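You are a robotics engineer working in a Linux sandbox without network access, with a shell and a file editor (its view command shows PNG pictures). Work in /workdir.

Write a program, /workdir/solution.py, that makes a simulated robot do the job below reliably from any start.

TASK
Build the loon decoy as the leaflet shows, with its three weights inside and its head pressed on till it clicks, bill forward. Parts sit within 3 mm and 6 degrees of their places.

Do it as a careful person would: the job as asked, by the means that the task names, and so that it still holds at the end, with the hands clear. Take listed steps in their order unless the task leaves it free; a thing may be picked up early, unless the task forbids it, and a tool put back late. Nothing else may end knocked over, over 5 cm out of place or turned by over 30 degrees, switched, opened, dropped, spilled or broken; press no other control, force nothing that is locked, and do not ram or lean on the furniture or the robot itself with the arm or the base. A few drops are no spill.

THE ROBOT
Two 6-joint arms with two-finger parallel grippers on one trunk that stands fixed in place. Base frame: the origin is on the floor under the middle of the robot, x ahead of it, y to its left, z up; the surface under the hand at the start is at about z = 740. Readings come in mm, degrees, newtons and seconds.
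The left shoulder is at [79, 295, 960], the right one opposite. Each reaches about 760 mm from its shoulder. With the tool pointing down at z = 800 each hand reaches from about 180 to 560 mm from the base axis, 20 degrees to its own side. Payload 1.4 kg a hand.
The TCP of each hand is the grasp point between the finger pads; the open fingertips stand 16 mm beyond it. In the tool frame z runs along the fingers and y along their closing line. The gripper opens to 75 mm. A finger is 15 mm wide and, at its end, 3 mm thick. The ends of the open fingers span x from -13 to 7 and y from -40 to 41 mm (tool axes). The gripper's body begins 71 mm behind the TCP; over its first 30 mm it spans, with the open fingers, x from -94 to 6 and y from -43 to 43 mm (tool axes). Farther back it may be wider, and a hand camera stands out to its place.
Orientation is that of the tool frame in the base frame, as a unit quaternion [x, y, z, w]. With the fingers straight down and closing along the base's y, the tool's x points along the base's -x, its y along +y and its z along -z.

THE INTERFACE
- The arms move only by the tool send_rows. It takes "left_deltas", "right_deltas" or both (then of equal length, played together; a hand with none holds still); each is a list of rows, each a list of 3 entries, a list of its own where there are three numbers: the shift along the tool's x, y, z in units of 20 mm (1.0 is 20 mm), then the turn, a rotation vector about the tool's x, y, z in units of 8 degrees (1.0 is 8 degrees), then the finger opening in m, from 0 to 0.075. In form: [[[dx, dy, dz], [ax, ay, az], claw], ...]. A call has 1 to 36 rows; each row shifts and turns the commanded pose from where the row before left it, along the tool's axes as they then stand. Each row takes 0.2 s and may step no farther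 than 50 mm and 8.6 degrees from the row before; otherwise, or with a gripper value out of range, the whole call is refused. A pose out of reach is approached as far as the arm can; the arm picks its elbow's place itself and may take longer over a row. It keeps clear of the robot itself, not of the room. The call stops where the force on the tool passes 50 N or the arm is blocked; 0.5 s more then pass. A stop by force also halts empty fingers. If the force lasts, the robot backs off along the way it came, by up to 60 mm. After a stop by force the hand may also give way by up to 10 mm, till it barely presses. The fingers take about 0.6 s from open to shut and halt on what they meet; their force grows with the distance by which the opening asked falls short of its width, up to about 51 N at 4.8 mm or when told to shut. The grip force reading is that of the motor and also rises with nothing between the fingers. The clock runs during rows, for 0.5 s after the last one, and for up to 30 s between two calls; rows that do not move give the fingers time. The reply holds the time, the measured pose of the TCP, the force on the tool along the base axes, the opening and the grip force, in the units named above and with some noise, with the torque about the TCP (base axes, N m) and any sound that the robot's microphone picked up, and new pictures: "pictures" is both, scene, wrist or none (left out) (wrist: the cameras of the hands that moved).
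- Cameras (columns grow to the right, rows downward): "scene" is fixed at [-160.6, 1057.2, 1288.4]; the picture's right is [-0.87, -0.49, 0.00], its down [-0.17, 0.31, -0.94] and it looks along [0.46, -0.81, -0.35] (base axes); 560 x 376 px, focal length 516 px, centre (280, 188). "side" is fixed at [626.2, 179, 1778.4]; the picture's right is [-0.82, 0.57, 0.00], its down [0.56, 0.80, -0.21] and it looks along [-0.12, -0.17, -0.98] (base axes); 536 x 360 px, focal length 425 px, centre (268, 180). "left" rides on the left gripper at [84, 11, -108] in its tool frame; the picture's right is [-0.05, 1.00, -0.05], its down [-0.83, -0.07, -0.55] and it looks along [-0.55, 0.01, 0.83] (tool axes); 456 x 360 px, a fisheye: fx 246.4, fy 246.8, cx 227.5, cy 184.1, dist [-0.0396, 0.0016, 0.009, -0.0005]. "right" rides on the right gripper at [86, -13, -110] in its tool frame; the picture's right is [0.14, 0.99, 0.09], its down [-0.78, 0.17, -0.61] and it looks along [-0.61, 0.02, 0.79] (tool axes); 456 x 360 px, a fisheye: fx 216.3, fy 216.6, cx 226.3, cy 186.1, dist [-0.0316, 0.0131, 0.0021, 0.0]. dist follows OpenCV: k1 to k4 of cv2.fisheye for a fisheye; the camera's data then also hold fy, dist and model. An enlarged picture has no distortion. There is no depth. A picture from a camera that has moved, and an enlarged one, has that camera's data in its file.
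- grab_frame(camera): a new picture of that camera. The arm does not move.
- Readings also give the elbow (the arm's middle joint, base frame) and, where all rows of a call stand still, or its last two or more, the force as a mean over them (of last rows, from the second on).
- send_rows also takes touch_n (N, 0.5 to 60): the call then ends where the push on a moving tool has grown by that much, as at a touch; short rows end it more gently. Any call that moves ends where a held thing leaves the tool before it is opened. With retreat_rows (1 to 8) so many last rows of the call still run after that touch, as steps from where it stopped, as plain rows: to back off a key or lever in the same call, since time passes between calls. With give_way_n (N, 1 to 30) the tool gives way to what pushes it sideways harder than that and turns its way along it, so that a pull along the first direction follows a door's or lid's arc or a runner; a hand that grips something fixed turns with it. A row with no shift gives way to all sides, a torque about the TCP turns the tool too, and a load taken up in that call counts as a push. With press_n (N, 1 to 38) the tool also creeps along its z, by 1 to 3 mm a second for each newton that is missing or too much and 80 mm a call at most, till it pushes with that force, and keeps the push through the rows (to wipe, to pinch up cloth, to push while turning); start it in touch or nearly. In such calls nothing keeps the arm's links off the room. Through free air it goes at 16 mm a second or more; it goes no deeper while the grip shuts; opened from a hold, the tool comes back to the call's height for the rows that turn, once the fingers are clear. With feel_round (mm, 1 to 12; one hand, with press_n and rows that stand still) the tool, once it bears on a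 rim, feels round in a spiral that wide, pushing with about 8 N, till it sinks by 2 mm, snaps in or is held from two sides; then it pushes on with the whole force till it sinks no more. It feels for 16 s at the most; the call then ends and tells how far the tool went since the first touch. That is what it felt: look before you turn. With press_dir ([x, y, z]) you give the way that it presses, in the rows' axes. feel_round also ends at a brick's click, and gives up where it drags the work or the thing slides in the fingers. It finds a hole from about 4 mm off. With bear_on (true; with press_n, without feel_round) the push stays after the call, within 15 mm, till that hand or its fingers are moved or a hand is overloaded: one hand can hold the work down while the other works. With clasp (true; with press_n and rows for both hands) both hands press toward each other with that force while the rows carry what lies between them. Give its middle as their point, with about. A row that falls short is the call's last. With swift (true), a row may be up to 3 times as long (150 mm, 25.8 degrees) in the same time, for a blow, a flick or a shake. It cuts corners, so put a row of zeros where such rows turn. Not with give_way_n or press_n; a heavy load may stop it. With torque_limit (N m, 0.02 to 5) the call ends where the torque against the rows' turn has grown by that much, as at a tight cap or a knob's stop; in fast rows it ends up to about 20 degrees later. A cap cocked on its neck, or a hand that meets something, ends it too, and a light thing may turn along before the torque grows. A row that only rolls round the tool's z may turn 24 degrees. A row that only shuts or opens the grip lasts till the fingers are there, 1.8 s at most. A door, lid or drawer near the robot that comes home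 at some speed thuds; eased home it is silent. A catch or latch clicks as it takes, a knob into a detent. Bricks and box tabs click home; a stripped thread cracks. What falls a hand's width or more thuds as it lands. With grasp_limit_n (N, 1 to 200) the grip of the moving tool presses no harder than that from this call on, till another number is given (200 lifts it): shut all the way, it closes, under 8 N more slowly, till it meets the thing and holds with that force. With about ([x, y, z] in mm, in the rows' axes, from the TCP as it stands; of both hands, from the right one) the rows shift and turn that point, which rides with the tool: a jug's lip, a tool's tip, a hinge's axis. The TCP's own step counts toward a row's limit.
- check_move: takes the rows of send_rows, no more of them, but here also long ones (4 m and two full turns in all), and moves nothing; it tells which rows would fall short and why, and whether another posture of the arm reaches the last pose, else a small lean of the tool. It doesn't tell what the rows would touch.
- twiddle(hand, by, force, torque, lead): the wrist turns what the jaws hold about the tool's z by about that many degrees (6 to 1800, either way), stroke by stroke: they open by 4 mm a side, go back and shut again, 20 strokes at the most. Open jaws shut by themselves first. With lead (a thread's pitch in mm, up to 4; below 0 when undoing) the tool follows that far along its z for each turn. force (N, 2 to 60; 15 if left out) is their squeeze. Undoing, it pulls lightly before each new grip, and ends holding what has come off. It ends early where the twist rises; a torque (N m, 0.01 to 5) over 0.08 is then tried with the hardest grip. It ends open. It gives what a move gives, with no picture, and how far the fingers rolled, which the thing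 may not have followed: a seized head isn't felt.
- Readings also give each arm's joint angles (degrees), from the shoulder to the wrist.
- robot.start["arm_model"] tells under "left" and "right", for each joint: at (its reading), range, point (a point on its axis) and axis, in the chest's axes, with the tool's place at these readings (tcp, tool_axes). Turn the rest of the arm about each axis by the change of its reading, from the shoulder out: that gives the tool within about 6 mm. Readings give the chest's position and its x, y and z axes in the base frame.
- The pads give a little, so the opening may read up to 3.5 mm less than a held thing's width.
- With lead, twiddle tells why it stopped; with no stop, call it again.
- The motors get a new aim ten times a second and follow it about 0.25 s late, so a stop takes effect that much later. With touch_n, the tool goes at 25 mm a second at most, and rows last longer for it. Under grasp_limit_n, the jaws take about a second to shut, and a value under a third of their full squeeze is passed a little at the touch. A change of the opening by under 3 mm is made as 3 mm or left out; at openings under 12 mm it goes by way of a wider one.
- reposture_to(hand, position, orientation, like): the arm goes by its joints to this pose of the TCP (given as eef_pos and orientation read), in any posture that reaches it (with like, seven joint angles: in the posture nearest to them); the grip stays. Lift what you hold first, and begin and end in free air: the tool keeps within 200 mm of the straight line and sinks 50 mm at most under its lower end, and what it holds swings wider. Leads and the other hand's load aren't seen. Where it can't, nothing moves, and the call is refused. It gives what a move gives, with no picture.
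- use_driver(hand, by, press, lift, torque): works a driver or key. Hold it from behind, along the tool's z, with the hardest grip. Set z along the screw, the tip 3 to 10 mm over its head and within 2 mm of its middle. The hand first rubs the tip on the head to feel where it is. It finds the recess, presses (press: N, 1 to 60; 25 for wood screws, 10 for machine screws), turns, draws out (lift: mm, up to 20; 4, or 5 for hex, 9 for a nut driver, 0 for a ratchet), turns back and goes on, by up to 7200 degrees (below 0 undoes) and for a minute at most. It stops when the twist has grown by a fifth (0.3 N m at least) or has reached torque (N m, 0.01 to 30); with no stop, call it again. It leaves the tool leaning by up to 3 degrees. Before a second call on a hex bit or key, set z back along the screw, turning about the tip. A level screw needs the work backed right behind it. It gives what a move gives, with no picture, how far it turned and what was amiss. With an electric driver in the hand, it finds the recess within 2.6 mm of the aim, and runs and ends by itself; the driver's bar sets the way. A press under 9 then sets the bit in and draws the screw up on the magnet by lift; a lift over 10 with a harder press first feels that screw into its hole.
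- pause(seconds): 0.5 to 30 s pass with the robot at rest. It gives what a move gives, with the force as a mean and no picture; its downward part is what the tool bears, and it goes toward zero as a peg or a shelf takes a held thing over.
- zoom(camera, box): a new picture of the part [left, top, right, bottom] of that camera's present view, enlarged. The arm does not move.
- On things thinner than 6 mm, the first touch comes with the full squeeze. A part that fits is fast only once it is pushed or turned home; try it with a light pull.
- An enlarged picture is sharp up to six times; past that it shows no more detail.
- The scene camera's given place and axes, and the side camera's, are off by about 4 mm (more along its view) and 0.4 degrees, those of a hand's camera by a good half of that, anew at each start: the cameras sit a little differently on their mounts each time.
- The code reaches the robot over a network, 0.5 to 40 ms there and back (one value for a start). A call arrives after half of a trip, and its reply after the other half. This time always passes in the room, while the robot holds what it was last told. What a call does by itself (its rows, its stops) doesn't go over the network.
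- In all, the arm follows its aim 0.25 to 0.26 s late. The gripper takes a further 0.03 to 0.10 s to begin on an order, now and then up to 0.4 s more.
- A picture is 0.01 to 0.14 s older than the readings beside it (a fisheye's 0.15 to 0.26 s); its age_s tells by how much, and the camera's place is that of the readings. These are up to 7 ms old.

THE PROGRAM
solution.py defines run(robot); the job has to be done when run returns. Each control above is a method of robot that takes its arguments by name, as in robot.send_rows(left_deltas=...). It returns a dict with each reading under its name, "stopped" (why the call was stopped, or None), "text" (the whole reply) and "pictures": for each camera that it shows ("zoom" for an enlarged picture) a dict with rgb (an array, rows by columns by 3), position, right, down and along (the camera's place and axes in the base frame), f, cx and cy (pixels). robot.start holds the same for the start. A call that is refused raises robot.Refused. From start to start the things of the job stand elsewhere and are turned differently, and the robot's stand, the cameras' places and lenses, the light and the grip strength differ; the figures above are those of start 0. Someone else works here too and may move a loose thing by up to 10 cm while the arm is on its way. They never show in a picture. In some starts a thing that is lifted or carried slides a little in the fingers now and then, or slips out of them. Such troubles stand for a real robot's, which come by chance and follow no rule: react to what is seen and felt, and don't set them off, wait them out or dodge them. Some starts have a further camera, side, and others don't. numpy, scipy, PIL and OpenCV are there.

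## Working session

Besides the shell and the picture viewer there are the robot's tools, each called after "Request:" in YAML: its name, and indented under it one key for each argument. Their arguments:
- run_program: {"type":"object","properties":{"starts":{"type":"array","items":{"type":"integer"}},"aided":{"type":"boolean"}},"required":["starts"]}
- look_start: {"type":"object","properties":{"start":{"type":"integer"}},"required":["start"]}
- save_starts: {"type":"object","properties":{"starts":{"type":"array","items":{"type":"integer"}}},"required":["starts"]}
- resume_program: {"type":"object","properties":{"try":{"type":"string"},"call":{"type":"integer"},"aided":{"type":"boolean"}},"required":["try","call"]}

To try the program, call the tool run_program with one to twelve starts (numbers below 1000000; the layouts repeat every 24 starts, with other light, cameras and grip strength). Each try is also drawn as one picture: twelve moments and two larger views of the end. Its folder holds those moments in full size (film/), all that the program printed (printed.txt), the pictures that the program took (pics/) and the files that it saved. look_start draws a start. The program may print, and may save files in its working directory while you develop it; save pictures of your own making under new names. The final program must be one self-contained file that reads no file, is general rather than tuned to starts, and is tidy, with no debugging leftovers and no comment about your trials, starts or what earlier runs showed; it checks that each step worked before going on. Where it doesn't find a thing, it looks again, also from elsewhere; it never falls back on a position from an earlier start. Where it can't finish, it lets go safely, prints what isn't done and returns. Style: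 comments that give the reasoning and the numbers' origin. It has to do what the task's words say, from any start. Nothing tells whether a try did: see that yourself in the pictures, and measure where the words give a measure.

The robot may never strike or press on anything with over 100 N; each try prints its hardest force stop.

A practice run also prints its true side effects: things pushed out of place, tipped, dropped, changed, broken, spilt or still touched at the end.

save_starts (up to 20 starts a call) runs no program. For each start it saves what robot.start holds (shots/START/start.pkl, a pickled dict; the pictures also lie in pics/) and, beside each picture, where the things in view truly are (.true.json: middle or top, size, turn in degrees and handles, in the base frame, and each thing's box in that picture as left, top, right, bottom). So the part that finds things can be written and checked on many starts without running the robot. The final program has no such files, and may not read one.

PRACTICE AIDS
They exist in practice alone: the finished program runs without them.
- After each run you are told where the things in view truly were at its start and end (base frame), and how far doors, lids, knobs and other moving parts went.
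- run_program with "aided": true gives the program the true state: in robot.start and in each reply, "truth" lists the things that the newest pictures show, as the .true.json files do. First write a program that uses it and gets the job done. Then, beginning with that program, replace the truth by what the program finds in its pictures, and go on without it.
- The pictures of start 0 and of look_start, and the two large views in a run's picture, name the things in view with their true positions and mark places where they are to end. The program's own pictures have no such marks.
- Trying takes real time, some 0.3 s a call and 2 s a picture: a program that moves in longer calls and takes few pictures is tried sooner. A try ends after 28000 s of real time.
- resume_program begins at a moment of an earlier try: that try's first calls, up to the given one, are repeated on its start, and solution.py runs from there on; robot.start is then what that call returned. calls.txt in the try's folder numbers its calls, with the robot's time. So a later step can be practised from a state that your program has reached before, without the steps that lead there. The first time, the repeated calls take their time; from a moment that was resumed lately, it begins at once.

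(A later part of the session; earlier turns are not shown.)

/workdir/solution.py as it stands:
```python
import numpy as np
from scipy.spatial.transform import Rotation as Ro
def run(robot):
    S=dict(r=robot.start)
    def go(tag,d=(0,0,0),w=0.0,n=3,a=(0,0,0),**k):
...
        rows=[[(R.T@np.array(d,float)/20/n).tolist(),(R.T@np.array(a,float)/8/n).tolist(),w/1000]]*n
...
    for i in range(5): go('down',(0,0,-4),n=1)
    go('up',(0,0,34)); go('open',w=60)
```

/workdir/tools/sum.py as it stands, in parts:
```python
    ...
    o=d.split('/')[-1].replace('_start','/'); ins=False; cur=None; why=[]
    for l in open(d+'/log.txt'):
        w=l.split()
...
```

```bash
cd /workdir && wc -l src/*.py && cat src/80_job.py
```

```text
  102 src/10_geom.py
  206 src/20_shapes.py
  247 src/30_vision.py
   55 src/40_chain.py
  158 src/50_arm.py
   80 src/55_kit.py
  335 src/60_world.py
  306 src/70_plan.py
  473 src/80_job.py
   13 src/90_run.py
 1975 total
# ---------------------------------------------------------------------------
# The job.
# ---------------------------------------------------------------------------
PARK = np.array([-75.0, 0, 100, 70, 90, 0])  # joint angles with the hand high and out to its side
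LOOKOUTS = ((400, -50), (610, -80), (600, -380), (340, -380), (610, 230), (450, 400),
            (340, 230))
FRINGE = ((270, 90), (270, -160))  # from these, the camera sees in under the stand's plate
GUARD = 14  # N; a move that meets this much has touched something. Friction alone reads up to 10.
CLICK = 44  # N; a push fit needs up to 32, friction adds to that, and the robot stops at 50


class Stuck(Exception):
    """The job can't go on."""


def lifted(T, mm):
    return shift(mm * Z) @ T


class Job:
    def __init__(self, robot):
        self.world = World(robot)
        self.decoy, self.table = self.world.decoy, self.world.table
        self.arm = self.world.arms[1]  # the arm at work; the other one is parked
        self.done = 0

    def held(self):
        return next((thing for thing in self.world.things if thing.carrier is self.arm), None)

    def clicked(self):
        return any(arm.clicked for arm in self.world.arms)

    # Moves ------------------------------------------------------------------

    def check(self, arrived):
        """Raises a setback if a move was stopped, or if the load has left the fingers."""
        part = self.held()
        if part and self.arm.width < 8:
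            self.world.lose(part)
            raise Setback(f"the {part.kind.name} slipped out of the fingers")
        if not arrived:
            raise Setback(self.arm.reply["stopped"])

    def travel(self, arm, T):
        """Goes up as far as needed, swings over and comes down to T."""
        part = self.held() if arm is self.arm else None
        room, points = Room(self.world, self.world.known(part)), hand_points(max(arm.width, arm.opening))
        if part:
            points = np.vstack([points, apply(part.local, part.shape.points)])
        ways = []
        for height in room.floor + np.arange(60, 270, 20):
            ends = [lifted(end, max(height - end[2, 3], 0)) for end in (arm.pose, T)]
            (first, last), slack = arm.solve(np.array(ends))
            path = np.linspace(first, last, int(np.abs(last - first).max() / 4) + 2)
            swept = placed(arm.pose_at(np.linspace(first, last, 2 * len(path))), points)
            cost = (10 * (20 - room.clearance(swept).min()) + 5 * room.intrusion(swept).max()
                    + 10 * max(room.floor + 20 - swept[..., 2].min(), 0)
                    + 0.3 * height + 50 * max(1 - slack.min(), 0))
            ways.append((cost, ends, path))
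        _, (up, over), path = min(ways, key=lambda way: way[0])
        if up[2, 3] > arm.pose[2, 3] + 2:
            self.check(arm.move(up))
        self.check(arm.follow(path[1:]))
        self.check(arm.move(T))

    def use(self, arm):
        """Makes arm the one at work and gets the other one out of its way."""
        for other in self.world.arms:
            if other is not arm:
                self.park(other)
        self.arm = arm

    def park(self, arm):
        if np.abs(arm.joints - PARK).max() > 5:
            self.travel(arm, arm.pose_at(np.r_[arm.joints[0], PARK[1:]]))
            self.check(arm.follow(np.linspace(arm.joints, PARK, 22)[1:]))

    def reach(self, T, mm=2.5):
        """Goes slowly toward T until it is within mm. False if something is in the way."""
        arm = self.arm
        way, force = unit((T - arm.pose)[:3, 3]), arm.force
        for share in (1, 0.7, 0.7, 0.6, 0.6):
            before = arm.pose
            arrived = arm.move(between(before, T, share), 5, touch_n=GUARD)
            self.check(True)
            # A stop may be the joints' friction, so it only counts if the tool gets no farther.
            stopped = not arrived and norm((arm.pose - before)[:3, 3]) < 1.5
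            left = (T - arm.pose)[:3, 3]
            if norm(left) < mm or stopped or dot(force - arm.force, way) > 0.6 * GUARD:
                break
        return dot(left, way) < 5

    # Looking ------------------------------------------------------------------

    def hover_over(self, spot, distance, yaw, slant=0):
        """Aims a hand's camera down at a spot of the table, with about this yaw and slant."""
        yaws, lean, toward = np.array(list(itertools.product(
            range(-120, 121, 30), range(0, 46, 9), range(0, 360, 30))), float).T
        # The spot is put well off the tool's z, where the fingers and their load don't hide it.
        aside = 35 * (self.held() is not None) * (-1) ** (toward // 30)
        sights = (self.table.pose @ shift([*spot[:2], 0]) @ turn(Z, toward) @ turn(Y, lean)
                  @ shift(distance * Z) @ turn(Z, yaws - toward) @ turn(X, aside) @ turn(Y, 20) @ DOWN)
        ways = []
        for arm in [self.arm] if self.held() else self.world.arms:
            tools = sights @ shift(-arm.camera[:3, 3])
            able = (arm.solve(tools)[1] > 5) & (tools[:, 2, 3] > self.table.pose[2, 3] + 165)
            cost = (np.abs(lean - slant) + 0.25 * np.abs(yaws - yaw) + 10 * (arm is not self.arm)
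                    + 1000 * ~able)
            ways.append((cost.min(), arm, tools[cost.argmin()]))
        cost, arm, tool = min(ways, key=lambda way: way[0])
        if cost < 1000:
            self.use(arm)
            self.travel(arm, tool)
            arm.grip(0)

    def look_over(self, spot, distance, yaw, again):
        self.hover_over(spot, distance, yaw)
        self.world.search(self.arm, again)

    def survey(self):
        for arm in self.world.arms:
            self.world.calibrate(arm, arm.look())
        for spot in LOOKOUTS:
            self.look_over(spot, 410, 0, False)
        self.find(HULL)
        self.world.things = [t for t in self.world.things if t.carrier or t.kind is not DOWEL]
        self.world.map_clutter()

    def find(self, kind):
        """A part of this kind. A lost one is sought where it was, then all over from other sides."""
        parts = [thing for thing in self.world.things if thing.kind is kind]
        near = [(part.last_place, distance, yaw, True) for distance, yaw in ((400, 90), (330, -90))
                for part in parts if part.last_place is not None]
        all_over = [(spot, distance, yaw, True)
                    for distance, yaw in ((350, -70), (330, 70)) for spot in FRINGE + LOOKOUTS]
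        for lookout in near + all_over + [None]:
            found = [part for part in parts if part.carrier]
            if found:
                return min(found, key=lambda part: part.carrier is self.table)  # first one under way
            if lookout:
                self.look_over(*lookout)
        raise Stuck(f"the {kind.name} is nowhere to be seen")

    def sight(self, view, thing):
        if not self.world.track(self.arm, view, thing):
            self.world.lose(thing)
            raise Setback(f"the {thing.kind.name} isn't where it was")

    def sight_held(self, view):
        """Finds how the part sits in the fingers; it may have slid or swung since the last look."""
        arm, part = self.arm, self.held()
        self.check(True)
        if not self.world.track_held(arm, view, part) and self.world.visible(arm, view, part, 0.3):
            self.put_back()
            raise Setback(f"the {part.kind.name} isn't properly in the fingers")

    # Handling -------------------------------------------------------------------

    def approach(self, part, tool):
        """Brings the hand down to a pose that was planned at a part, steering by the part."""
        arm, relative = self.arm, inv(part.pose) @ tool
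        self.travel(arm, lifted(tool, HOVER))
        view = arm.look()
        if arm.width > 20:
            self.world.calibrate(arm, view)
        self.world.glance(arm, view, but=part)
        for height in (35, 28):
            self.sight(view or arm.look(), part)
            step = step_between(tool, part.pose @ relative, np.zeros(3))
            if norm(step[:3]) > 12 or norm(step[3:]) > np.radians(10):
                raise Setback(f"the {part.kind.name} lies otherwise than planned for")
            view, tool = None, part.pose @ relative
            arm.settle(lifted(tool, height), 3 if height > 30 else 1)
        if not self.reach(tool, 1.5):
            part.tried.append(tool)
            self.world.lose(part)
            raise Setback(f"the fingers met something on their way to the {part.kind.name}")

    def pick(self, part, arm, grasp, tool):
        self.use(arm)
        width = min(part.kind.width, np.ptp(part.shape.points @ grasp[:3, 1]))
        room = Room(self.world, self.world.known())
        arm.opening = max(np.arange(width + 8, min(width + 27, 75), 3.0), key=lambda opening:
                          room.clearance(apply(tool, hand_points(opening))).min() + 0.02 * opening)
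        self.approach(part, tool)
        part.tried.append(arm.pose)
        askew = degrees_between(tool[:3, 1], (part.pose @ part.kind.alike @ grasp)[:, :3, 1]).min() > 4
        arm.grip(0)
        if askew and arm.width > width + 0.5:
            arm.grip(arm.width + 5)
            arm.grip(0)
        if not width - 6 < arm.width < width + 7:
            arm.grip(width + 14)
            self.world.lose(part)
            raise Setback(f"the fingers missed the {part.kind.name}")
        part.put(arm, inv(grasp), 2, 5 if askew else 2)
        self.check(arm.move(lifted(arm.pose, HOVER), 12))
        self.sight_held(arm.look())

    def release(self, spare):
        self.arm.grip(self.arm.width + spare)
        self.arm.grip(self.arm.opening)

    def let_go(self, part, spare):
        """Opens the fingers from a part that is on the table."""
        arm = self.arm
        self.release(spare)
        self.world.lay(part, part.pose, 5, 6)
        # The head may cling to a pad and go aside with it. It is then wiped off on the table.
        for _ in range(3 if part.kind is HEAD else 0):
            self.world.track(arm, arm.look(), part, 20)
            aside = (inv(arm.pose) @ part.pose)[1, 3]
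            if abs(aside) < spare / 3:
                break
            self.check(arm.move(lifted(arm.pose, -10), 4))  # the soft arm makes about 10 N of this
            arm.grip(arm.opening + 8)
            self.check(arm.move(lifted(arm.pose, 12), 4))
            self.check(arm.move(arm.pose @ shift(aside * Y), 4))

    def withdraw(self, part):
        """Takes the open fingers away from a part without catching on it."""
        arm = self.arm
        step = way_out(part.kind, part.pose, arm.pose)
        if step.any():
            self.check(arm.move(shift(step) @ arm.pose, 9))
        self.check(arm.move(lifted(arm.pose, 55), 9))

    def set_down(self, tool):
        """Lowers the held part on to the table at about this pose of the tool, and lets it go."""
        arm, part = self.arm, self.held()
        lowest = apply(inv(self.table.pose) @ tool @ part.local, part.shape.points)[:, 2].min()
        self.check(arm.move(lifted(tool, 20 - lowest)))
        tipping = abs(tool[2, 1]) > 0.6
        self.reach(lifted(tool, -lowest + (2 if tipping else -0.5)))
        self.let_go(part, 6 if tipping else 24 if part.kind is HEAD else 14)
        self.withdraw(part)
        if tipping:
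            self.world.lose(part)  # it may have tipped either way

    def put_back(self):
        arm, part = self.arm, self.held()
        self.travel(arm, lifted(part.tried[-1], HOVER))
        self.reach(part.tried[-1])
        self.let_go(part, 20 if part.kind is HEAD else 14)
        self.world.lose(part)
        arm.move(lifted(arm.pose, HOVER), 10)

    def shove(self, part, arm, first, last, after):
        """Pushes a part along the table with the shut fingers."""
        self.use(arm)
        arm.opening = 0.0
        self.approach(part, first)
        self.reach(last @ inv(first) @ arm.pose)
        self.check(arm.move(shift(6 * unit((first - last)[:3, 3])) @ arm.pose))
        self.world.lay(part, after, 0, 0)
        self.world.lose(part)  # where it ended is only a guess
        self.check(arm.move(lifted(arm.pose, HOVER), 12))

    def tow(self, arm, first, last):
        """Draws the decoy along the table by its neck peg."""
        self.use(arm)
        arm.opening = 34.0
        self.approach(self.decoy, first)
        arm.grip(0)
        before = arm.pose
        arm.move(last @ inv(first) @ before, 5, touch_n=2 * GUARD)
        self.world.lay(self.decoy, arm.pose @ inv(before) @ self.decoy.pose, 10, 8)
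        self.release(22)
        self.check(arm.move(lifted(arm.pose, HOVER), 10))
        self.sight(arm.look(), self.decoy)

    def insert(self, part, seat, tool):
        """Steers the held part over its seat, with both in one picture, and lowers it in."""
        arm, kind, decoy = self.arm, part.kind, self.decoy
        planned = inv(decoy.pose) @ tool @ part.local
        seat = min(seat @ kind.alike, key=lambda T: np.abs(T - planned)[:3, :3].sum())
        early = (planned - seat)[2, 3]

        def aim(height, beyond=0):
            step = height * Z + beyond * unit(tool[:3, 0] * [1, 1, 0])
            return shift(step) @ decoy.pose @ seat @ inv(part.local)

        def height():
            return (inv(decoy.pose) @ part.pose - seat)[2, 3]

        self.travel(arm, aim(kind.entry + 35))
        for either in self.world.arms:
            either.clicked = False
        for beyond in (0, 0, 3, -3):  # the camera errs most along its line of sight
            for gap in (12, 5, 4, 4):
                view = arm.look()
                self.sight_held(view)
                self.sight(view, decoy)
                if norm((aim(early) - tool)[:3, 3]) > 25 or arm.solve(aim(0))[1] < 0:
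                    raise Setback("the way to the seat has changed")
                miss = norm((aim(height(), beyond) - arm.pose)[:3, 3])
                arm.settle(aim(kind.entry + gap, beyond))
                if gap < 12 and miss < 1.2:
                    break
            # All parts but the head are a loose fit and go down freely.
            down = self.reach(aim(early - 1.5, beyond)) and height() < early + 3
            decoy.doubt(1.5 * FLAT[0], FLAT[1])
            if down or kind is HEAD and height() < kind.entry - 5:
                view = arm.look()
                self.world.track(arm, view, decoy)
                self.world.track_held(arm, view, part)
                off = inv(decoy.pose @ seat) @ part.pose
                if height() < kind.entry - 4 and degrees_between(off[:3, 2], Z) < 12:
                    return seat
            lowest = arm.pose
            self.check(arm.move(lifted(lowest, kind.entry + 12 - height()), 6))
            part.put(arm, part.local, (3, 0.5, 3), (1, 8, 1))  # the knock may have turned it
            if not self.world.track(arm, arm.look(), decoy):
                self.reach(lowest)  # the decoy has come up too, so the part is on its peg after all
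                return seat
        self.put_back()
        raise Setback(f"the {kind.name} doesn't go on to its seat")

    def press(self, newtons):
        """Presses down on the decoy till it clicks. The soft arm adds about 1 N for each mm asked."""
        arm, decoy, start, asked = self.arm, self.decoy, self.arm.pose, 0
        goal, relative = start, inv(decoy.pose) @ start
        while not self.clicked() and arm.force[2] < newtons and asked < 2 * newtons:
            if norm((arm.pose - goal)[:2, 3]) > 2:  # the hand gave way and may have turned the decoy
                decoy.doubt(2 * FLAT[0], 1.5 * FLAT[1])
                self.world.track(arm, arm.look(), decoy)
                goal = pose((decoy.pose @ relative)[:3, :3], arm.pose[:3, 3])
            above = between(arm.pose, lifted(goal, (arm.pose - goal)[2, 3]), 0.6)
            if not arm.move(lifted(above, -4)):
                return  # after a stop, the robot eases off by itself
            asked += 4
        arm.move(lifted(arm.pose, max(asked - (start - arm.pose)[2, 3], 0)), 5)

    def press_home(self, part, seat):
        """Presses the held head on. If it jams without a click, it is eased up and aimed anew."""
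        arm, decoy = self.arm, self.decoy
        for _ in range(4):
            self.press(CLICK)
            if self.clicked():
                break
            self.check(arm.move(lifted(arm.pose, 6), 3))
            view = arm.look()
            decoy.doubt(3 * FLAT[0], 2 * FLAT[1])
            self.world.track(arm, view, decoy)
            self.world.track_held(arm, view, part)
            home = decoy.pose @ seat @ inv(part.local)
            self.reach(lifted(home, 10))
            self.reach(home)

    def tamp(self, part):
        """Presses on the top of a part on the decoy with the shut fingers."""
        arm, middle = self.arm, part.pose[:3, 3]
        top = shift([*middle[:2], apply(part.pose, part.shape.points)[:, 2].max()])
        tools = top @ np.array([tool for tool, _ in pinches([0], [14], range(0, 360, 30))])
        cost = Room(self.world, self.world.known()).rate(arm, tools, 0)
        if np.isfinite(cost.min()):
            tool, arm.opening = tools[cost.argmin()], 0.0
            self.approach(self.decoy, tool)
            self.reach(lifted(tool, -12))
            self.press(CLICK if part.kind is HEAD else GUARD)
            self.check(arm.move(lifted(tool, HOVER)))

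    def misfit(self, part, seat):
        """How far off its seat a new picture shows a part; 1 is the task's 3 mm or 6 degrees."""
        arm, view = self.arm, self.arm.look()
        part.put(self.decoy, seat, (1, 1, 3), 3)
        score = self.world.track(arm, view, self.decoy) and self.world.track(arm, view, part, 10)
        step = step_between(seat, part.local, part.shape.centre)
        unclear = (CLEAR - 0.1) / score if score else np.inf  # a part that leans fits poorly
        return max(norm(step[:3]) / 3, np.degrees(norm(step[3:])) / 6, unclear)

    def confirm(self, part):
        """Sees that a part on the decoy sits in its place, and counts it to the decoy."""
        decoy, kind, seat = self.decoy, part.kind, part.nominal
        if kind is HEAD and not self.clicked():
            self.tamp(part)
        misfits = [self.misfit(part, seat)]
        for yaw in (0, 80, -80, 40):
            if min(misfits) > 1:
                if yaw < 0 and np.median(misfits) < 3 and kind is not HEAD:
                    self.tamp(part)
                self.hover_over(part.pose[:3, 3], 300, yaw, 27)
                misfits.append(self.misfit(part, seat))
        if min(misfits) > 1 and np.median(misfits) > 3 and not self.clicked():
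            self.world.lose(part)
            raise Setback(f"the {kind.name} doesn't sit in its place")
        if kind is HEAD and not self.clicked():
            raise Stuck("the head doesn't click")
        if min(misfits) > 1:
            print(f"The {kind.name} may sit a little off its place.")
        decoy.shape += part.shape.moved(seat)
        self.world.things.remove(part)

    # The steps ------------------------------------------------------------------

    def free(self, part, seat, shove):
        """Shoves a part that no hand can take or, if that looks poor, tows the decoy away from it."""
        tow = (not shove or shove[0] > 0.7 * HOPELESS) and plan_tow(self.world, part, seat, 90)
        if tow:
            self.tow(*tow)
        elif shove:
            self.shove(part, *shove[1:])
        else:
            raise Stuck(f"no hand can get at the {part.kind.name}")

    def advance(self, kind, seat):
        """Brings a part one stage nearer to its seat. True once it is there."""
        while self.world.missed:
            thing = self.world.missed.pop()
            if not thing.carrier:
                self.look_over(thing.last_place, 340, 0, True)
        self.find(HULL)
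        part = self.find(kind)
        self.find(HULL)
        if part.carrier is self.decoy:
            self.confirm(part)
            return True
        plan = Plan(self.world, part, seat)
        if part is not self.held():
            tow = plan.onward.min() > 60 and plan_tow(self.world, part, seat, 0)
            if tow:
                self.tow(*tow)
                return False
            pick = plan.pick()
            if not pick:
                self.free(part, seat, plan.shove())
                return False
            self.pick(part, *pick)
        if not self.decoy.carrier:
            return False
        to_seat, tool = plan.place(self.arm)
        if tool is None:
            self.put_back()
        elif to_seat:
            seat = self.insert(part, seat, tool)
            if kind is HEAD:
                self.press_home(part, seat)
            self.release(20 if kind is HEAD else 8)
            part.put(self.decoy, seat, 0, 0)
            self.withdraw(part)
        else:
            self.travel(self.arm, lifted(tool, HOVER))
            self.sight_held(self.arm.look())
            self.set_down(tool)
        return False

    def back_off(self):
        """Gets the hand up and away from whatever it was doing."""
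        arm = self.arm
        arm.move(lifted(arm.pose, max(self.table.pose[2, 3] + 130 - arm.pose[2, 3], 10)), 10)

    def build(self):
        self.survey()
        for kind, seat in STEPS:
            for _ in range(18):
                try:
                    if self.advance(kind, shift(seat)):
                        break
                except Setback as setback:
                    print(f"Trying again: {setback}")
                    self.back_off()
            else:
                raise Stuck(f"the {kind.name} could not be fitted")
            self.done += 1

    def finish(self):
        """Lays down what is still held, and gets the hand clear."""
        if self.held():
            self.put_back()
        self.back_off()
        self.park(self.arm)
```

```bash
cd /workdir && cat src/50_arm.py src/55_kit.py src/90_run.py && cat build.sh && cat exp/devtail.py
```

```text
# ---------------------------------------------------------------------------
# What is known: one Kalman filter holds the arms' errors, the table's height and the places of
# the things. Every look at a thing that lies flat on the table thus also calibrates the arm.
# ---------------------------------------------------------------------------
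class Estimate:
    def __init__(self):
        self.x, self.covariance = np.zeros(0), np.zeros((0, 0))

    def add(self, values, sigmas):
        """Takes on new unknowns and returns their slots."""
        slots = len(self.x) + np.arange(len(sigmas))
        self.x = np.pad(self.x, (0, len(slots)))
        self.covariance = np.pad(self.covariance, (0, len(slots)))
        self.reset(slots, values, sigmas)
        return slots

    def reset(self, slots, values, sigmas):
        self.x[slots] = values
        self.covariance[slots] = self.covariance[:, slots] = 0
        self.covariance[slots, slots] = np.square(sigmas)

    def fade(self, slots, kept, sigmas):
        """Keeps only a share of what is known of errors that change by themselves."""
        self.x[slots] *= kept
        self.covariance[slots] *= kept
        self.covariance[:, slots] *= kept
        self.covariance[slots, slots] += (1 - kept ** 2) * np.square(sigmas)

    def slopes(self, predict, slots, pivot):
        """How the pose that predict() gives changes with each unknown."""
        mean, H = predict(), np.zeros((6, len(self.x)))
        for slot in slots:
            self.x[slot] += 0.01
            H[:, slot] = step_between(mean, predict(), pivot) / 0.01
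            self.x[slot] -= 0.01
        return H

    def update(self, H, prior, step, weight):
        """Takes in a fit that ended a step away from its prior, with the picture's weight."""
        link = self.covariance @ H.T
        self.x += link @ np.linalg.solve(prior, step)
        self.covariance -= link @ weight @ inv(np.eye(6) + prior @ weight) @ link.T
        self.covariance = (self.covariance + self.covariance.T) / 2


class Setback(Exception):
    """A step didn't work; it can be tried again after a new look."""


# How much an arm's errors change with its posture: six joints (degrees) and a shift (mm).
PLAY = [0.15, 0.15, 0.25, 0.5, 0.5, 0.5, 0.8, 0.8, 0.8]


class Arm:
    """One arm with its hand. It takes true poses and turns them into what its motors read."""

    def __init__(self, robot, side, estimate):
        self.robot, self.side, self.estimate = robot, side, estimate
        self.chain = Chain(robot.start, side)
        # Unknown are the joints' offsets and the hand's shift, their play, and the camera's shift.
        self.slots = estimate.add(0, [0.7, 0.7, 1.2, 3, 2, 2, 3, 3, 5] + PLAY + [2.5, 2.5, 3])
        self.clicked = False
        self.read(robot.start)
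        self.opening, self.last_look = 75.0, self.joints
        self.mount = inv(self.reading) @ View(robot.start["pictures"][side]).pose

    def read(self, reply):
        self.reply = reply
        self.reading = pose(Rotation.from_quat(reply[self.side + "_orientation"]).as_matrix(),
                            reply[self.side + "_eef_pos"])
        self.joints = self.chain.inverse(self.reading)[0]
        self.width = reply[self.side + "_grip_width"]
        self.force = np.array(reply[self.side + "_wrist_force"])
        self.clicked |= bool(re.search("heard:.*(snap|click)", reply["text"]))

    def errors(self):
        """The joints' offsets, and a shift that leaves the hand's first place nearly as read."""
        offsets, moved = np.split(self.estimate.x[self.slots[:18]].reshape(2, 9).sum(0), [6])
        swung = self.chain.forward(self.chain.at + offsets) - self.chain.home
        return offsets, moved - swung[:3, 3]

    def pose_at(self, joints):
        offsets, moved = self.errors()
        return shift(moved) @ self.chain.forward(joints + offsets)

    @property
    def pose(self):
        return self.pose_at(self.joints)

    @property
    def camera(self):
        """The camera's pose in the tool's frame."""
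        return shift(self.estimate.x[self.slots[18:]]) @ self.mount

    def solve(self, T):
        """The joint readings that give true tool poses T, and their slack."""
        offsets, moved = self.errors()
        joints, stretch = self.chain.inverse(shift(-moved) @ T)
        return joints - offsets, self.chain.slack(joints - offsets, stretch)

    def follow(self, path, rest=0, **options):
        """Goes through a list of joint readings, then rests some rows. True unless it was stopped.

        Rows add to the commanded pose and the path starts at the measured one, so each move also
        makes up for the way by which the soft joints had fallen short.
        """
        poses = self.chain.forward(np.vstack([self.joints, *path]))
        rows = []
        for step in inv(poses[:-1]) @ poses[1:]:
            swing = rotvec(step[:3, :3])
            count = int(max(norm(step[:3, 3]) / 45, np.degrees(norm(swing)) / 8)) + 1
            rows += [[(step[:3, 3] @ rot(swing * k / count) / count / 20).tolist(),
                      (np.degrees(swing) / count / 8).tolist()] for k in range(count)]
        rows = [row + [self.opening / 1000] for row in rows + [[[0, 0, 0], [0, 0, 0]]] * rest]
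        for first in range(0, len(rows), 36):
            self.read(self.robot.send_rows(**{self.side + "_deltas": rows[first:first + 36]},
                                           **options))
            if self.reply["stopped"]:
                return False
        return True

    def move(self, T, pace=20, rest=0, **options):
        """Goes straight to T, at pace mm a row."""
        step = step_between(self.pose, T, np.zeros(3))
        count = int(max(norm(step[:3]), 200 * norm(step[3:])) / pace) + 1
        line = between(self.pose, T, np.arange(1, count + 1) / count)
        return self.follow(self.solve(line)[0], rest, **options)

    def settle(self, T, mm=0.7):
        """Closes in on T. The joints stick and then jump, so corrections are made only in part."""
        for share in (1, 0.7, 0.7, 0.6, 0.6, 0.5, 0.5):
            if norm((T - self.pose)[:3, 3]) < mm:
                break
            if not self.move(between(self.pose, T, share)):
                raise Setback("the arm was stopped: " + self.reply["stopped"])

    def grip(self, opening):
        """Sets the opening. The fingers may start 0.5 s late, and then need 0.6 s."""
        self.opening = float(np.clip(opening, 0, 75))
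        self.follow([], rest=3)

    def look(self):
        """A picture from the hand, after a rest because the pictures lag behind the readings."""
        self.follow([], rest=1, pictures="wrist")
        kept = 0.97 * np.exp(-norm(self.joints - self.last_look) / 60)
        self.estimate.fade(self.slots[9:18], kept, PLAY)
        self.last_look = self.joints
        return View(self.reply["pictures"][self.side])

    def zoom(self, view, points):
        """An enlarged picture of these points of the camera's frame."""
        uv = np.clip(view.project(points), 0, view.size)
        half = np.maximum(np.ptp(uv, axis=0) / 2 + 12, 30)
        middle = (uv.min(0) + uv.max(0)) / 2
        area = np.clip([middle - half, middle + half], 0, view.size).ravel()
        return View(self.robot.zoom(camera=self.side, box=area.tolist())["pictures"]["zoom"])


# ---------------------------------------------------------------------------
# The kit: how each part may lie, where it belongs and how it can be held.
# ---------------------------------------------------------------------------
DOWN = turn(Y, 180)  # the tool pointing down, with its camera toward -x
PAD = shift([0, 0, 10])  # the middle of the pads' ends in the tool's frame
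ROUND = 15  # the period that stands for a round part with two equal ends


def lying(shape, up):
    """The pose of a shape that lies on the origin with this direction of its own up."""
    up = unit(up)
    T = turn(unit(np.cross(up, Z) + 1e-9 * X), degrees_between(up, Z))
    points = apply(T, shape.points)
    low, high = points.min(0), points.max(0)
    return shift(-np.r_[(low + high)[:2] / 2, low[2]]) @ T


def pinches(xs, zs, yaws=(0, 180), tilts=range(-25, 56, 5), frame=np.eye(4)):
    """Tool poses in a part's frame with the pads at (x, 0, z) of frame, and how awkward each is.

    A tilt lowers the camera's side. A grasp is best deep and in the middle.
    """
    x, z, yaw, tilt = np.array(list(itertools.product(xs, zs, yaws, tilts)), float).T
    tools = inv(frame) @ shift(np.c_[x, 0 * x, z]) @ turn(Z, yaw) @ turn(Y, -tilt) @ DOWN @ inv(PAD)
    return list(zip(tools, 0.2 * np.abs(x - x.mean()) + 2 * (z - z.min())))


class Kind:
    """A kind of part.

    ups lists its directions that may be up when it lies free, the usual one first; it can be set
    down on the first three. It looks the same after a turn by period degrees. It is width mm thick
    where it is held, and meets its peg or well entry mm above its seat. When it has fallen over, it
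    is held at these xs from its middle, this deep under its top.
    """

    def __init__(self, name, ups, period, width=0, entry=0, grasps=(), xs=(), depths=()):
        self.name, self.shape = name, SHAPES[name]
        self.rests = [lying(self.shape, up) for up in ups]
        self.period, self.width, self.entry = period, width, entry
        for up, depth in zip(ups[1:], depths):
            rest = lying(self.shape, np.round(up))
            top = apply(rest, self.shape.points)[:, 2].max()
            grasps = grasps + pinches(rest[0, 0] * np.array(xs), [top - depth], frame=rest)
        self.grasps, self.awkward = (np.array([grasp[i] for grasp in grasps]) for i in (0, 1))
        self.checked = self.shape.solids[0].tone == CHECKED
        self.dark = self.checked or self.shape.solids[0].tone == DARK
        self.alike = turn(Z, np.arange(0, 360, period))
        if period == ROUND:
            over = shift(2 * self.shape.centre) @ turn(X, 180)
            self.alike = np.concatenate([self.alike, over @ self.alike])


HULL = Kind("hull", [Z], 360)
WINGS = [Kind(name, [Z, side * Y, -Z - 0.22 * side * Y, -side * Y], 360, 32, 18,
              pinches((-40, -25, -10, 5), (9.5, 12.5)), (-30, -12, 6), (11, 8, 11))
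         for name, side in (("wing+", 1), ("wing-", -1))]
WEIGHT = Kind("weight", [Z, X], ROUND, 22, WELL_DEPTH,
              pinches([0], (18, 21.5), [0], range(-60, 66, 5)))
TAIL = Kind("tail", [Z, X, [-0.06, 0, -1], Y, -Y], 360, 38.7, 18,
            pinches((-22, -12, -2), (10, 13, 16)), [-13], (40, 11, 14, 14))
BACK = Kind("back", [Z, Y, -Z], 180, 41.4, 25,
            pinches((-30, -15, 0, 15, 30), (30, 32.5), [0]), (-19, 19), (19, 18))
COLLAR = Kind("collar", [Z, X], ROUND, 44, 36, pinches([0], (9.5, 12.5), [0], range(-60, 66, 5)))
HEAD = Kind("head", [[0.215, 0.976, 0.035], [0.215, -0.976, 0.035], Z], 360, 38, 20,
            pinches([0], [16]) + pinches([0], [11], (78, 68, -68, -78), range(-110, -34, 5))
            + pinches([0], [11], (-102, 102), range(85, 136, 5)))
# A weight that has missed its well may stand or lie on the deck, or lean on the well's rim.
ON_DECK = [shift(DECK * Z) @ rest for rest in WEIGHT.rests]
ON_DECK.append(shift((DECK - 8) * Z) @ lying(WEIGHT.shape, [0.47, 0, 0.88]))
# Four dowels of another kit stand on end near the wings. The least touch would topple them.
DOWEL = Kind("dowel", [Z], ROUND)

# The leaflet's steps after the hull, with each part's seat in the hull's frame.
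STEPS = ([(WINGS[0], (14.6, 39.1, DECK)), (WINGS[1], (14.6, -39.1, DECK))]
         + [(WEIGHT, (x, 0, DECK - WELL_DEPTH)) for x in WELLS]
         + [(TAIL, (110.6, 0, DECK)), (BACK, (2, 0, DECK)), (COLLAR, (NECK, 0, DECK)),
            (HEAD, (NECK, 0, DECK + 16))])


def run(robot):
    job = Job(robot)
    try:
        job.build()
    except Exception as reason:  # whatever went wrong, the hand has to let go safely
        left = ", ".join(kind.name for kind, _ in STEPS[job.done:])
        print(f"Not finished: {reason}. Still to fit: {left}.")
    for _ in range(3):
        try:
            job.finish()
            break
        except (Setback, robot.Refused) as reason:
            print(f"The hand isn't clear yet: {reason}.")
#!/bin/bash
# ./build.sh dev ['INJ=...'] -> with instrumentation; ./build.sh -> final
cd /workdir; cat src/[1-9]*.py > solution.py
if [ "$1" = dev ]; then echo "$2" >> solution.py; cat exp/devtail.py >> solution.py; fi
python3 -m py_compile solution.py; wc -l solution.py


# ---- dev instrumentation (not part of the final program)
import pickle,time,traceback,os
np.set_printoptions(precision=1,suppress=True,linewidth=200)
_LOG=open('log.txt','w'); _N=[0]; _S=dict(view=None,fits=[],calls=0,job=None,truth={})
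_print=print
def log(*a): _print(*a,file=_LOG,flush=True)
def _flush():
    v=_S['view']
    if v is None: return
    im=(255*(np.clip(np.float32(v.picture['rgb'])[:,:,::-1],0,255)/255.)**.75).astype(np.uint8); im=cv2.resize(im,None,fx=2,fy=2,interpolation=cv2.INTER_CUBIC)
    for f in dict(_S['fits']).values():
        for p,o in zip(f.trace.uv[f.trace.visible],f.found): cv2.circle(im,tuple((((p+.5)*2-.5)*8).astype(int)),8,(0,255,0) if o>.5 else (0,0,255),-1,cv2.LINE_AA,3)
    cv2.imwrite(f'k{_N[0]:03d}.jpg',im); _S.update(view=None,fits=[])
def _wrap(cls,name,before=None,after=None):
    f=getattr(cls,name)
    def g(self,*a,**k):
        if before: before(self,*a,**k)
        r=f(self,*a,**k)
        if after: after(self,r,*a,**k)
        return r
    setattr(cls,name,g)
def _new(self,v,*a): _flush(); _N[0]+=1; _S['view']=v; v.n=_N[0]
_wrap(Arm,'look',after=_new); _wrap(Arm,'zoom',after=_new)
def _sg(self,r,world,arm,view,thing,mm=0,*a,**k):
    n='tips' if thing is world.fingertips else thing.kind.name
    if view is _S['view']: _S['fits'].append((id(thing),self))
    log(f'      k{view.n} {n} mm{mm}{"L" if len(a)>1 else ""} sup {self.support:.2f} sh {self.shown:.2f} sur {self.surprise:.1f}',self.step[:3],np.degrees(self.step[3:]))
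_wrap(Sighting,'__init__',after=_sg)
def _p(T): return f'{T[:3,3].round()} yaw {np.degrees(np.arctan2(T[1,0],T[0,0])):.0f} tilt {degrees_between(T[:3,2],Z):.0f}'
def _at(): return f'[c{_S["calls"]} cpu{time.process_time():.0f}]'
_wrap(World,'identify',after=lambda s,r,arm,v,t,*a:r and log('    FOUND',t.kind.name,_p(t.pose)))
_wrap(World,'lose',before=lambda s,t:log('    LOSE',t.kind.name))
def _cl(s,r):
    im=np.repeat(np.uint8(255-120*(s.clutter>0))[...,None],3,2)
    for t in s.known():
        for p in ((apply(t.pose,t.shape.points)-GRID[0,0])/CELL).round().astype(int): cv2.circle(im,(int(p[1]),int(p[0])),0,(255,0,0))
    for t in _S['truth'].values():
        if 'reel' in t['name']: p=((np.array(t['centre'])-GRID[0,0])/CELL).round().astype(int); cv2.circle(im,(int(p[1]),int(p[0])),1,(0,0,255))
    cv2.imwrite('clutter.png',im[::-1,::-1])
_wrap(World,'map_clutter',after=_cl)
_wrap(Job,'__init__',after=lambda s,r,*a:(_S.update(job=s),globals().update(_rng=np.random.default_rng(int(abs(s.arm.mount[0,3])*1000)+INJ.get('seed',0)))))
_wrap(Job,'advance',before=lambda s,k,seat:log('ADVANCE',k.name,_at()))
_wrap(Job,'look_over',before=lambda s,*a:log('  look_over',*a,_at()))
_wrap(Job,'pick',before=lambda s,p,arm,g,tool:log('  pick',arm.side,_p(p.pose),'| tool',_p(tool@DOWN),f'roll {np.degrees(tool[2,1]):.0f} pad',(g@PAD)[:3,3],f'slack {arm.solve(tool)[1]:.0f}',_at()),after=lambda s,r,*a:log('    width',s.arm.width))
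_wrap(Job,'set_down',before=lambda s,tool:log('  set_down',_p(tool@s.held().local),'| tool',_p(tool@DOWN),_at()))
_wrap(Job,'put_back',before=lambda s:log('  put_back',_at()))
_wrap(Job,'shove',before=lambda s,p,arm,a,b,T:log('  shove',arm.side,_p(p.pose),'->',_p(T),'| tool',_p(a@DOWN),(b-a)[:3,3],_at()))
_wrap(Job,'insert',before=lambda s,p,seat,tool:log('  insert tool',_p(tool@DOWN),f'slack {s.arm.solve(tool)[1]:.0f}',_at()))
def _rc(s,r,T,*a):
    p=s.held(); log('    reach',r,(s.arm.pose-T)[:3,3],*(['in hull',(inv(s.decoy.pose)@p.pose)[:3,3]] if p and s.decoy.carrier else []),'F',s.arm.reply[s.arm.side+'_wrist_force'])
_wrap(Job,'reach',after=_rc)
_wrap(Job,'tamp',before=lambda s,p:log('  tamp',p.kind.name,_at()))
_wrap(Job,'misfit',after=lambda s,r,*a:log(f'    misfit {r:.2f}'))
_wrap(Job,'press',before=lambda s,*a:_S.update(pc=_S['calls']),after=lambda s,r,*a:log('  PRESS',[round(r[s.arm.side+'_wrist_force'][2]) if 'heard' not in r['text'] else '*%d'%r[s.arm.side+'_wrist_force'][2] for n,r,t in s.arm.robot.rec[_S['pc']-1:] if n!='zoom']))
_wrap(Job,'tow',before=lambda s,arm,a,b:log('  tow',arm.side,_p(s.decoy.pose),'->',_p(b@inv(a)@s.decoy.pose),'| tool',_p(a@DOWN),_at()))
_wrap(Job,'confirm',after=lambda s,r,p:log('  SEATED',p.kind.name,(p.local-p.nominal)[:3,3],_at()))
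_wrap(Setback,'__init__',before=lambda s,*a:log('  SETBACK',*a,_at()))
_wrap(Stuck,'__init__',before=lambda s,*a:log('STUCK',*a,_at()))
class _Done(BaseException): pass
INJ=globals().get('INJ') or {}
_rng=np.random.default_rng(0)
def _inject(s,r,part,arm,*a):
    n=part.kind.name; left=INJ.get('drop',{})
    if left.get(n,0)>0:
        left[n]-=1; P=arm.pose; axis=unit(part.pose[:3,0]*[1,1,0]) if part.kind.period>20 else P[:3,1]; c=apply(part.pose,part.shape.centre)
        off=np.zeros(3)
        if INJ.get('onto'):
            o=min((t for t in s.world.known(part) if t.shape.radius>60),key=lambda t:norm(t.pose[:3,3]-c))
        for k in range(300):
            if INJ.get('onto'): off=(apply(o.pose,_rng.uniform(-1,1,3)*(o.shape.points.max(0)+[0,10,0]))-c)*[1,1,0]+(30*Z if o is s.decoy else 0*Z)
            ang=_rng.choice([-1,1])*_rng.uniform(*INJ.get('roll',(50,65)))*(1-k/300); T=shift(c+off+Z*_rng.uniform(0,25))@turn(Z,_rng.uniform(-25,25))@turn(axis,ang)@shift(-c)@P
            if arm.solve(between(P,T,np.linspace(0,1,9)))[1].min()>2 and placed(between(P,T,np.linspace(0,1,9)),hand_points(75))[...,2].min()>s.table.pose[2,3]+15 and Room(s.world,s.world.known(part)).clearance(placed(between(P,T,np.linspace(0,1,9)),hand_points(75))).min()>4 and T[2,2]<-.25: break
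        else: T=P
        log(f'  INJECT drop {n} roll {ang:.0f}',_at()); arm.move(lifted(P,(T-P)[2,3])); arm.move(T); arm.grip(75); arm.move(shift((T-P)[:3,3]+30*Z)@P); arm.grip(0); s.check(True)
_wrap(Job,'pick',after=_inject)
def _stop(s,k,seat):
    if s.done>=INJ.get('upto',99): raise _Done
_wrap(Job,'advance',before=_stop)
if 'steps' in INJ: _wrap(Job,'survey',after=lambda s,r:STEPS.__setitem__(slice(None),[STEPS[i] for i in INJ['steps']]))
if 'weak' in INJ:
    _press=Job.press; _W=[2]; Job.press=lambda s,n:_W.append(_W.pop()-1) if _W[0]>0 else _press(s,n)
class _Robot:
    def __init__(s,r): s.r=r; s.start={k:v for k,v in r.start.items() if k!='truth'}; s.Refused=r.Refused; s.rec=[]; s.f=open('rec.seq','wb'); pickle.dump(s.start,s.f)
    def __getattr__(s,n):
        def f(**k):
            r=getattr(s.r,n)(**k); _S['calls']+=1
            tr=r.pop('truth',None); pickle.dump((n,r,tr),s.f); s.rec.append((n,dict(r,pictures=0),0))
            for t in tr or []: _S['truth'][t['name'],tuple(t['centre'])]=t
            ex=[l for l in r['text'].split('\n') if not l.startswith(('left','right','chest','time_s','stops so')) and 'pic' not in l]
            if n=='send_rows' and ex: log('    !',' | '.join(ex)[:150].replace('the force on the tool changed by as much as was asked','touch').split('; the commanded')[0])
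            return r
        return f
_run=run
def print(*a):
    import sys; e=sys.exc_info()[1]
    if e and not isinstance(e,(Setback,Stuck)): log('CRASH',traceback.format_exc())
    if 'again' not in a[0]: log('PRINT',*a)
def run(robot):
    R=_Robot(robot)
    for t in robot.start.get('truth',[]): _S['truth'][t['name'],tuple(t['centre'])]=t
    if 'resume' in INJ:
        import sys; sys.path.insert(0,'/workdir/tools'); from at import at
        job,_,rec=at(*INJ['resume'],new=globals()); del rec; _S['calls']=INJ['resume'][1]; _N[0]=500
        for a in job.world.arms: a.robot=R; a.read(R.start)
        STEPS[:]=STEPS[job.done:]; job.done=0; Job.survey=lambda s:exec(INJ.get('first',''),globals(),dict(job=s))
        def _i(s,r): s.__dict__=job.__dict__; _S['job']=s
        Job.__init__=_i; R.rec=[('zoom',dict(text=''),0)]*_S['calls']
    try: _run(R)
    except _Done: pass
    except Exception: log('CRASH',traceback.format_exc()); _print('CRASH')
    _flush(); tr={}; j=_S['job']; R.f.close()
    for c in ('scene','side'):
        if c not in robot.start['pictures'] or not j.decoy.carrier: continue
        v=View(robot.start['pictures'][c]); p=apply(inv(v.pose),j.decoy.pose[:3,3]+[0,0,55]); u=v.project(p); h=v.scale(p)*np.array([200,150])
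        r=robot.zoom(camera=c,box=np.clip([u-h,u+h],0,v.size).ravel().tolist()); cv2.imwrite(f'end_{c}.jpg',r['pictures']['zoom']['rgb'][:,:,::-1])
        for t in r.get('truth',[]): tr[t['name'],tuple(t['centre'])]=t
    h=[t for t in tr.values() if 'hull' in t['name']]
    if h:
        H=inv(shift([*h[0]['centre'][:2],h[0]['foot_top_z'][0]])@turn(Z,h[0]['yaw']))
        log('TRUTH','; '.join(f"{t['name'].split()[-1][:4]} {apply(H,np.r_[t['centre'][:2],t['foot_top_z'][0]]).round().astype(int)} {(t['yaw']-h[0]['yaw']+180)%360-180:.0f}/{t.get('tilt')}" for t in tr.values() if t['name'].split()[-1] in('wing','weight','tail','back','collar','head')))
        goal={'wing':[(15.6,38.7,40),(15.6,-38.7,40)],'weight':[(-36,0,28),(2,0,28),(40,0,28)],'back':[(2,0,40)],'tail':[(112.3,0,40)],'collar':[(-95,0,40)],'head':[(-127,0,56)]}; bad=[]; worst=0; n=0
        for t in tr.values():
            k=t['name'].split()[-1]
            if k in goal:
                e=norm(apply(H,np.r_[t['centre'][:2],t['foot_top_z'][0]])-np.array(goal[k])).min(); P={'weight':1e-3,'collar':1e-3,'back':180}.get(k,360); a=abs((t['yaw']-h[0]['yaw']+P/2)%P-P/2); tl=t.get('tilt') or 0; n+=1; worst=max(worst,e)
                if e>2.8 or a>5 or (min(tl,180-tl) if P<1 else tl)>5: bad.append(k)
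        snap=any('snap' in r['text'] for _,r,_ in R.rec); v=f"JUDGE {'OK' if not bad and snap else 'FAIL'} {bad} n{n} worst {worst:.1f} snap {snap} done {j.done}"; log(v); _print(v)
    log('END done',j.done,_at(),'pics',_N[0])
```

```bash
cd /workdir && ls runs | tail -15 && tail -60 solution.py && cat runs/043_*/printed.txt | tail -40
```

```text
039_start217
039_start218
040_start220
040_start221
040_start222
040_start223
040_start224
040_start225
040_start226
040_start227
040_start228
040_start229
041_start227
042_start227
043_start226
import numpy as np
from scipy.spatial.transform import Rotation as Ro
def run(robot):
    S=dict(r=robot.start)
    def go(tag,d=(0,0,0),w=0.0,n=3,a=(0,0,0),**k):
        R=Ro.from_quat(S['r']['right_orientation']).as_matrix()
        rows=[[(R.T@np.array(d,float)/20/n).tolist(),(R.T@np.array(a,float)/8/n).tolist(),w/1000]]*n
        r=S['r']=robot.send_rows(right_deltas=rows,**k)
        print(tag,r['right_eef_pos'],r['right_grip_width'],r['right_grasp_force'],np.int32(r['right_wrist_force']),[(x['centre'],x['yaw'],x['tilt']) for x in r.get('truth',[]) if 'head' in x['name']])
    for i in range(5): go('down',(0,0,-4),n=1)
    go('up',(0,0,34)); go('open',w=60)
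down [299.3, -101.9, 813.9] 37.8 59.4 [ 2 -2 23] [([273.0, -93.0, 824.0], -25.0, 1)]
down [297.1, -103.3, 811.5] 37.8 60.5 [ 3 -2 28] [([273.0, -93.0, 824.0], -25.0, 1)]
down [296.1, -103.9, 809.3] 37.8 60.1 [ 4 -3 33] [([273.0, -93.0, 824.0], -25.0, 1)]
down [295.7, -103.6, 808.3] 37.8 59.9 [ 4 -6 40] [([273.0, -93.0, 824.0], -25.0, 0)]
down [295.2, -103.6, 805.6] 37.8 59.7 [ 4 -5 41] [([273.0, -93.0, 824.0], -25.0, 0)]
up [297.0, -102.9, 820.7] 37.8 60.0 [ 0  0 -7] [([270.0, -95.0, 831.0], -25.0, 0)]
open [297.9, -103.6, 819.4] 59.8 0.1 [0 0 0] [([268.0, -94.0, 824.0], -25.0, 2)]
```

```bash
cd /workdir && grep -H PRESS runs/031_*/log.txt runs/040_*/log.txt | sed 's/runs\///; s/\/log.txt//' | cut -c1-170; cat tools/sum.py; cat tools/ed.py
```

```text
031_start206:  PRESS [9, '*7', 6]
031_start210:  PRESS [10, 14, '*13', 8]
031_start212:  PRESS [10, 15, '*14', 14]
031_start213:  PRESS [6, 5]
031_start214:  PRESS [8, '*9', 10]
031_start216:  PRESS [4, 6]
031_start217:  PRESS [12, 17, 19, 22, 18, '*24', 11]
031_start218:  PRESS [10, 14, 17, 16, '*22', 9]
031_start219:  PRESS [8, 8]
040_start220:  PRESS [3, '*6', 2]
040_start222:  PRESS [8, 11, 14, 18, '*16', 6]
040_start223:  PRESS [7, 12, 16, 20, '*18', 6]
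040_start225:  PRESS [7, 8, 12, 12, 12, 12, 15, 15, 15, 14, 19, 17, 18, '*20', 2]
040_start226:  PRESS [4, 13, '*15', 6]
040_start228:  PRESS [6, 11, '*8', 8]
040_start229:  PRESS [4, 7, 12, '*11', 6]
# one line per run: per part P pick, D set down, S shove, T tow, B put back, I insert (+ or - for each descent), L look over, ! setback
import sys,glob,re
for d in sorted(sum((glob.glob('/workdir/runs/'+a+'*') for a in sys.argv[1:]),[])):
    o=d.split('/')[-1].replace('_start','/'); ins=False; cur=None; why=[]
    for l in open(d+'/log.txt'):
        w=l.split()
        if not w: continue
        if w[0]=='ADVANCE':
            ins=False
            if not cur: cur=w[1]; o+=' '+cur[:2]+':'
        elif w[0]=='SEATED': cur=None
        elif w[0] in('pick','set_down','shove','tow','put_back','insert') or (w[0]=='look_over' and cur): o+=dict(pi='P',se='D',sh='S',to='T',pu='B',lo='L').get(w[0][:2],'I'); ins=w[0]=='insert'
        elif w[0]=='reach' and ins: o+='+' if w[1]=='True' else '-'
        elif w[0] in('SETBACK','STUCK','CRASH','INJECT'): o+='!' if w[0]!='INJECT' else '#'; why.append(re.sub(r' cpu\d+|SETBACK |the |out of |fingers','',l.strip())[:60])
        elif w[0]=='JUDGE': o+=' | '+' '.join(w[1:]).replace('[] n9 worst ','').replace(' snap True done 9','')
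        elif w[0]=='TRUTH': o+=' | hy'+(re.findall(r'head \[.*?\] (\S+)',l)+[''])[0].strip(';')
    print(o); why and print('     ','; '.join(why))
def sub(f,*pairs):
    import glob
    p=glob.glob(f'/workdir/src/{f}*.py')[0] if f[0].isdigit() else '/workdir/'+f
    s=open(p).read()
    for a,b in zip(pairs[::2],pairs[1::2]):
        assert s.count(a)==1,(p,s.count(a),a[:80])
        s=s.replace(a,b)
    open(p,'w').write(s)
```

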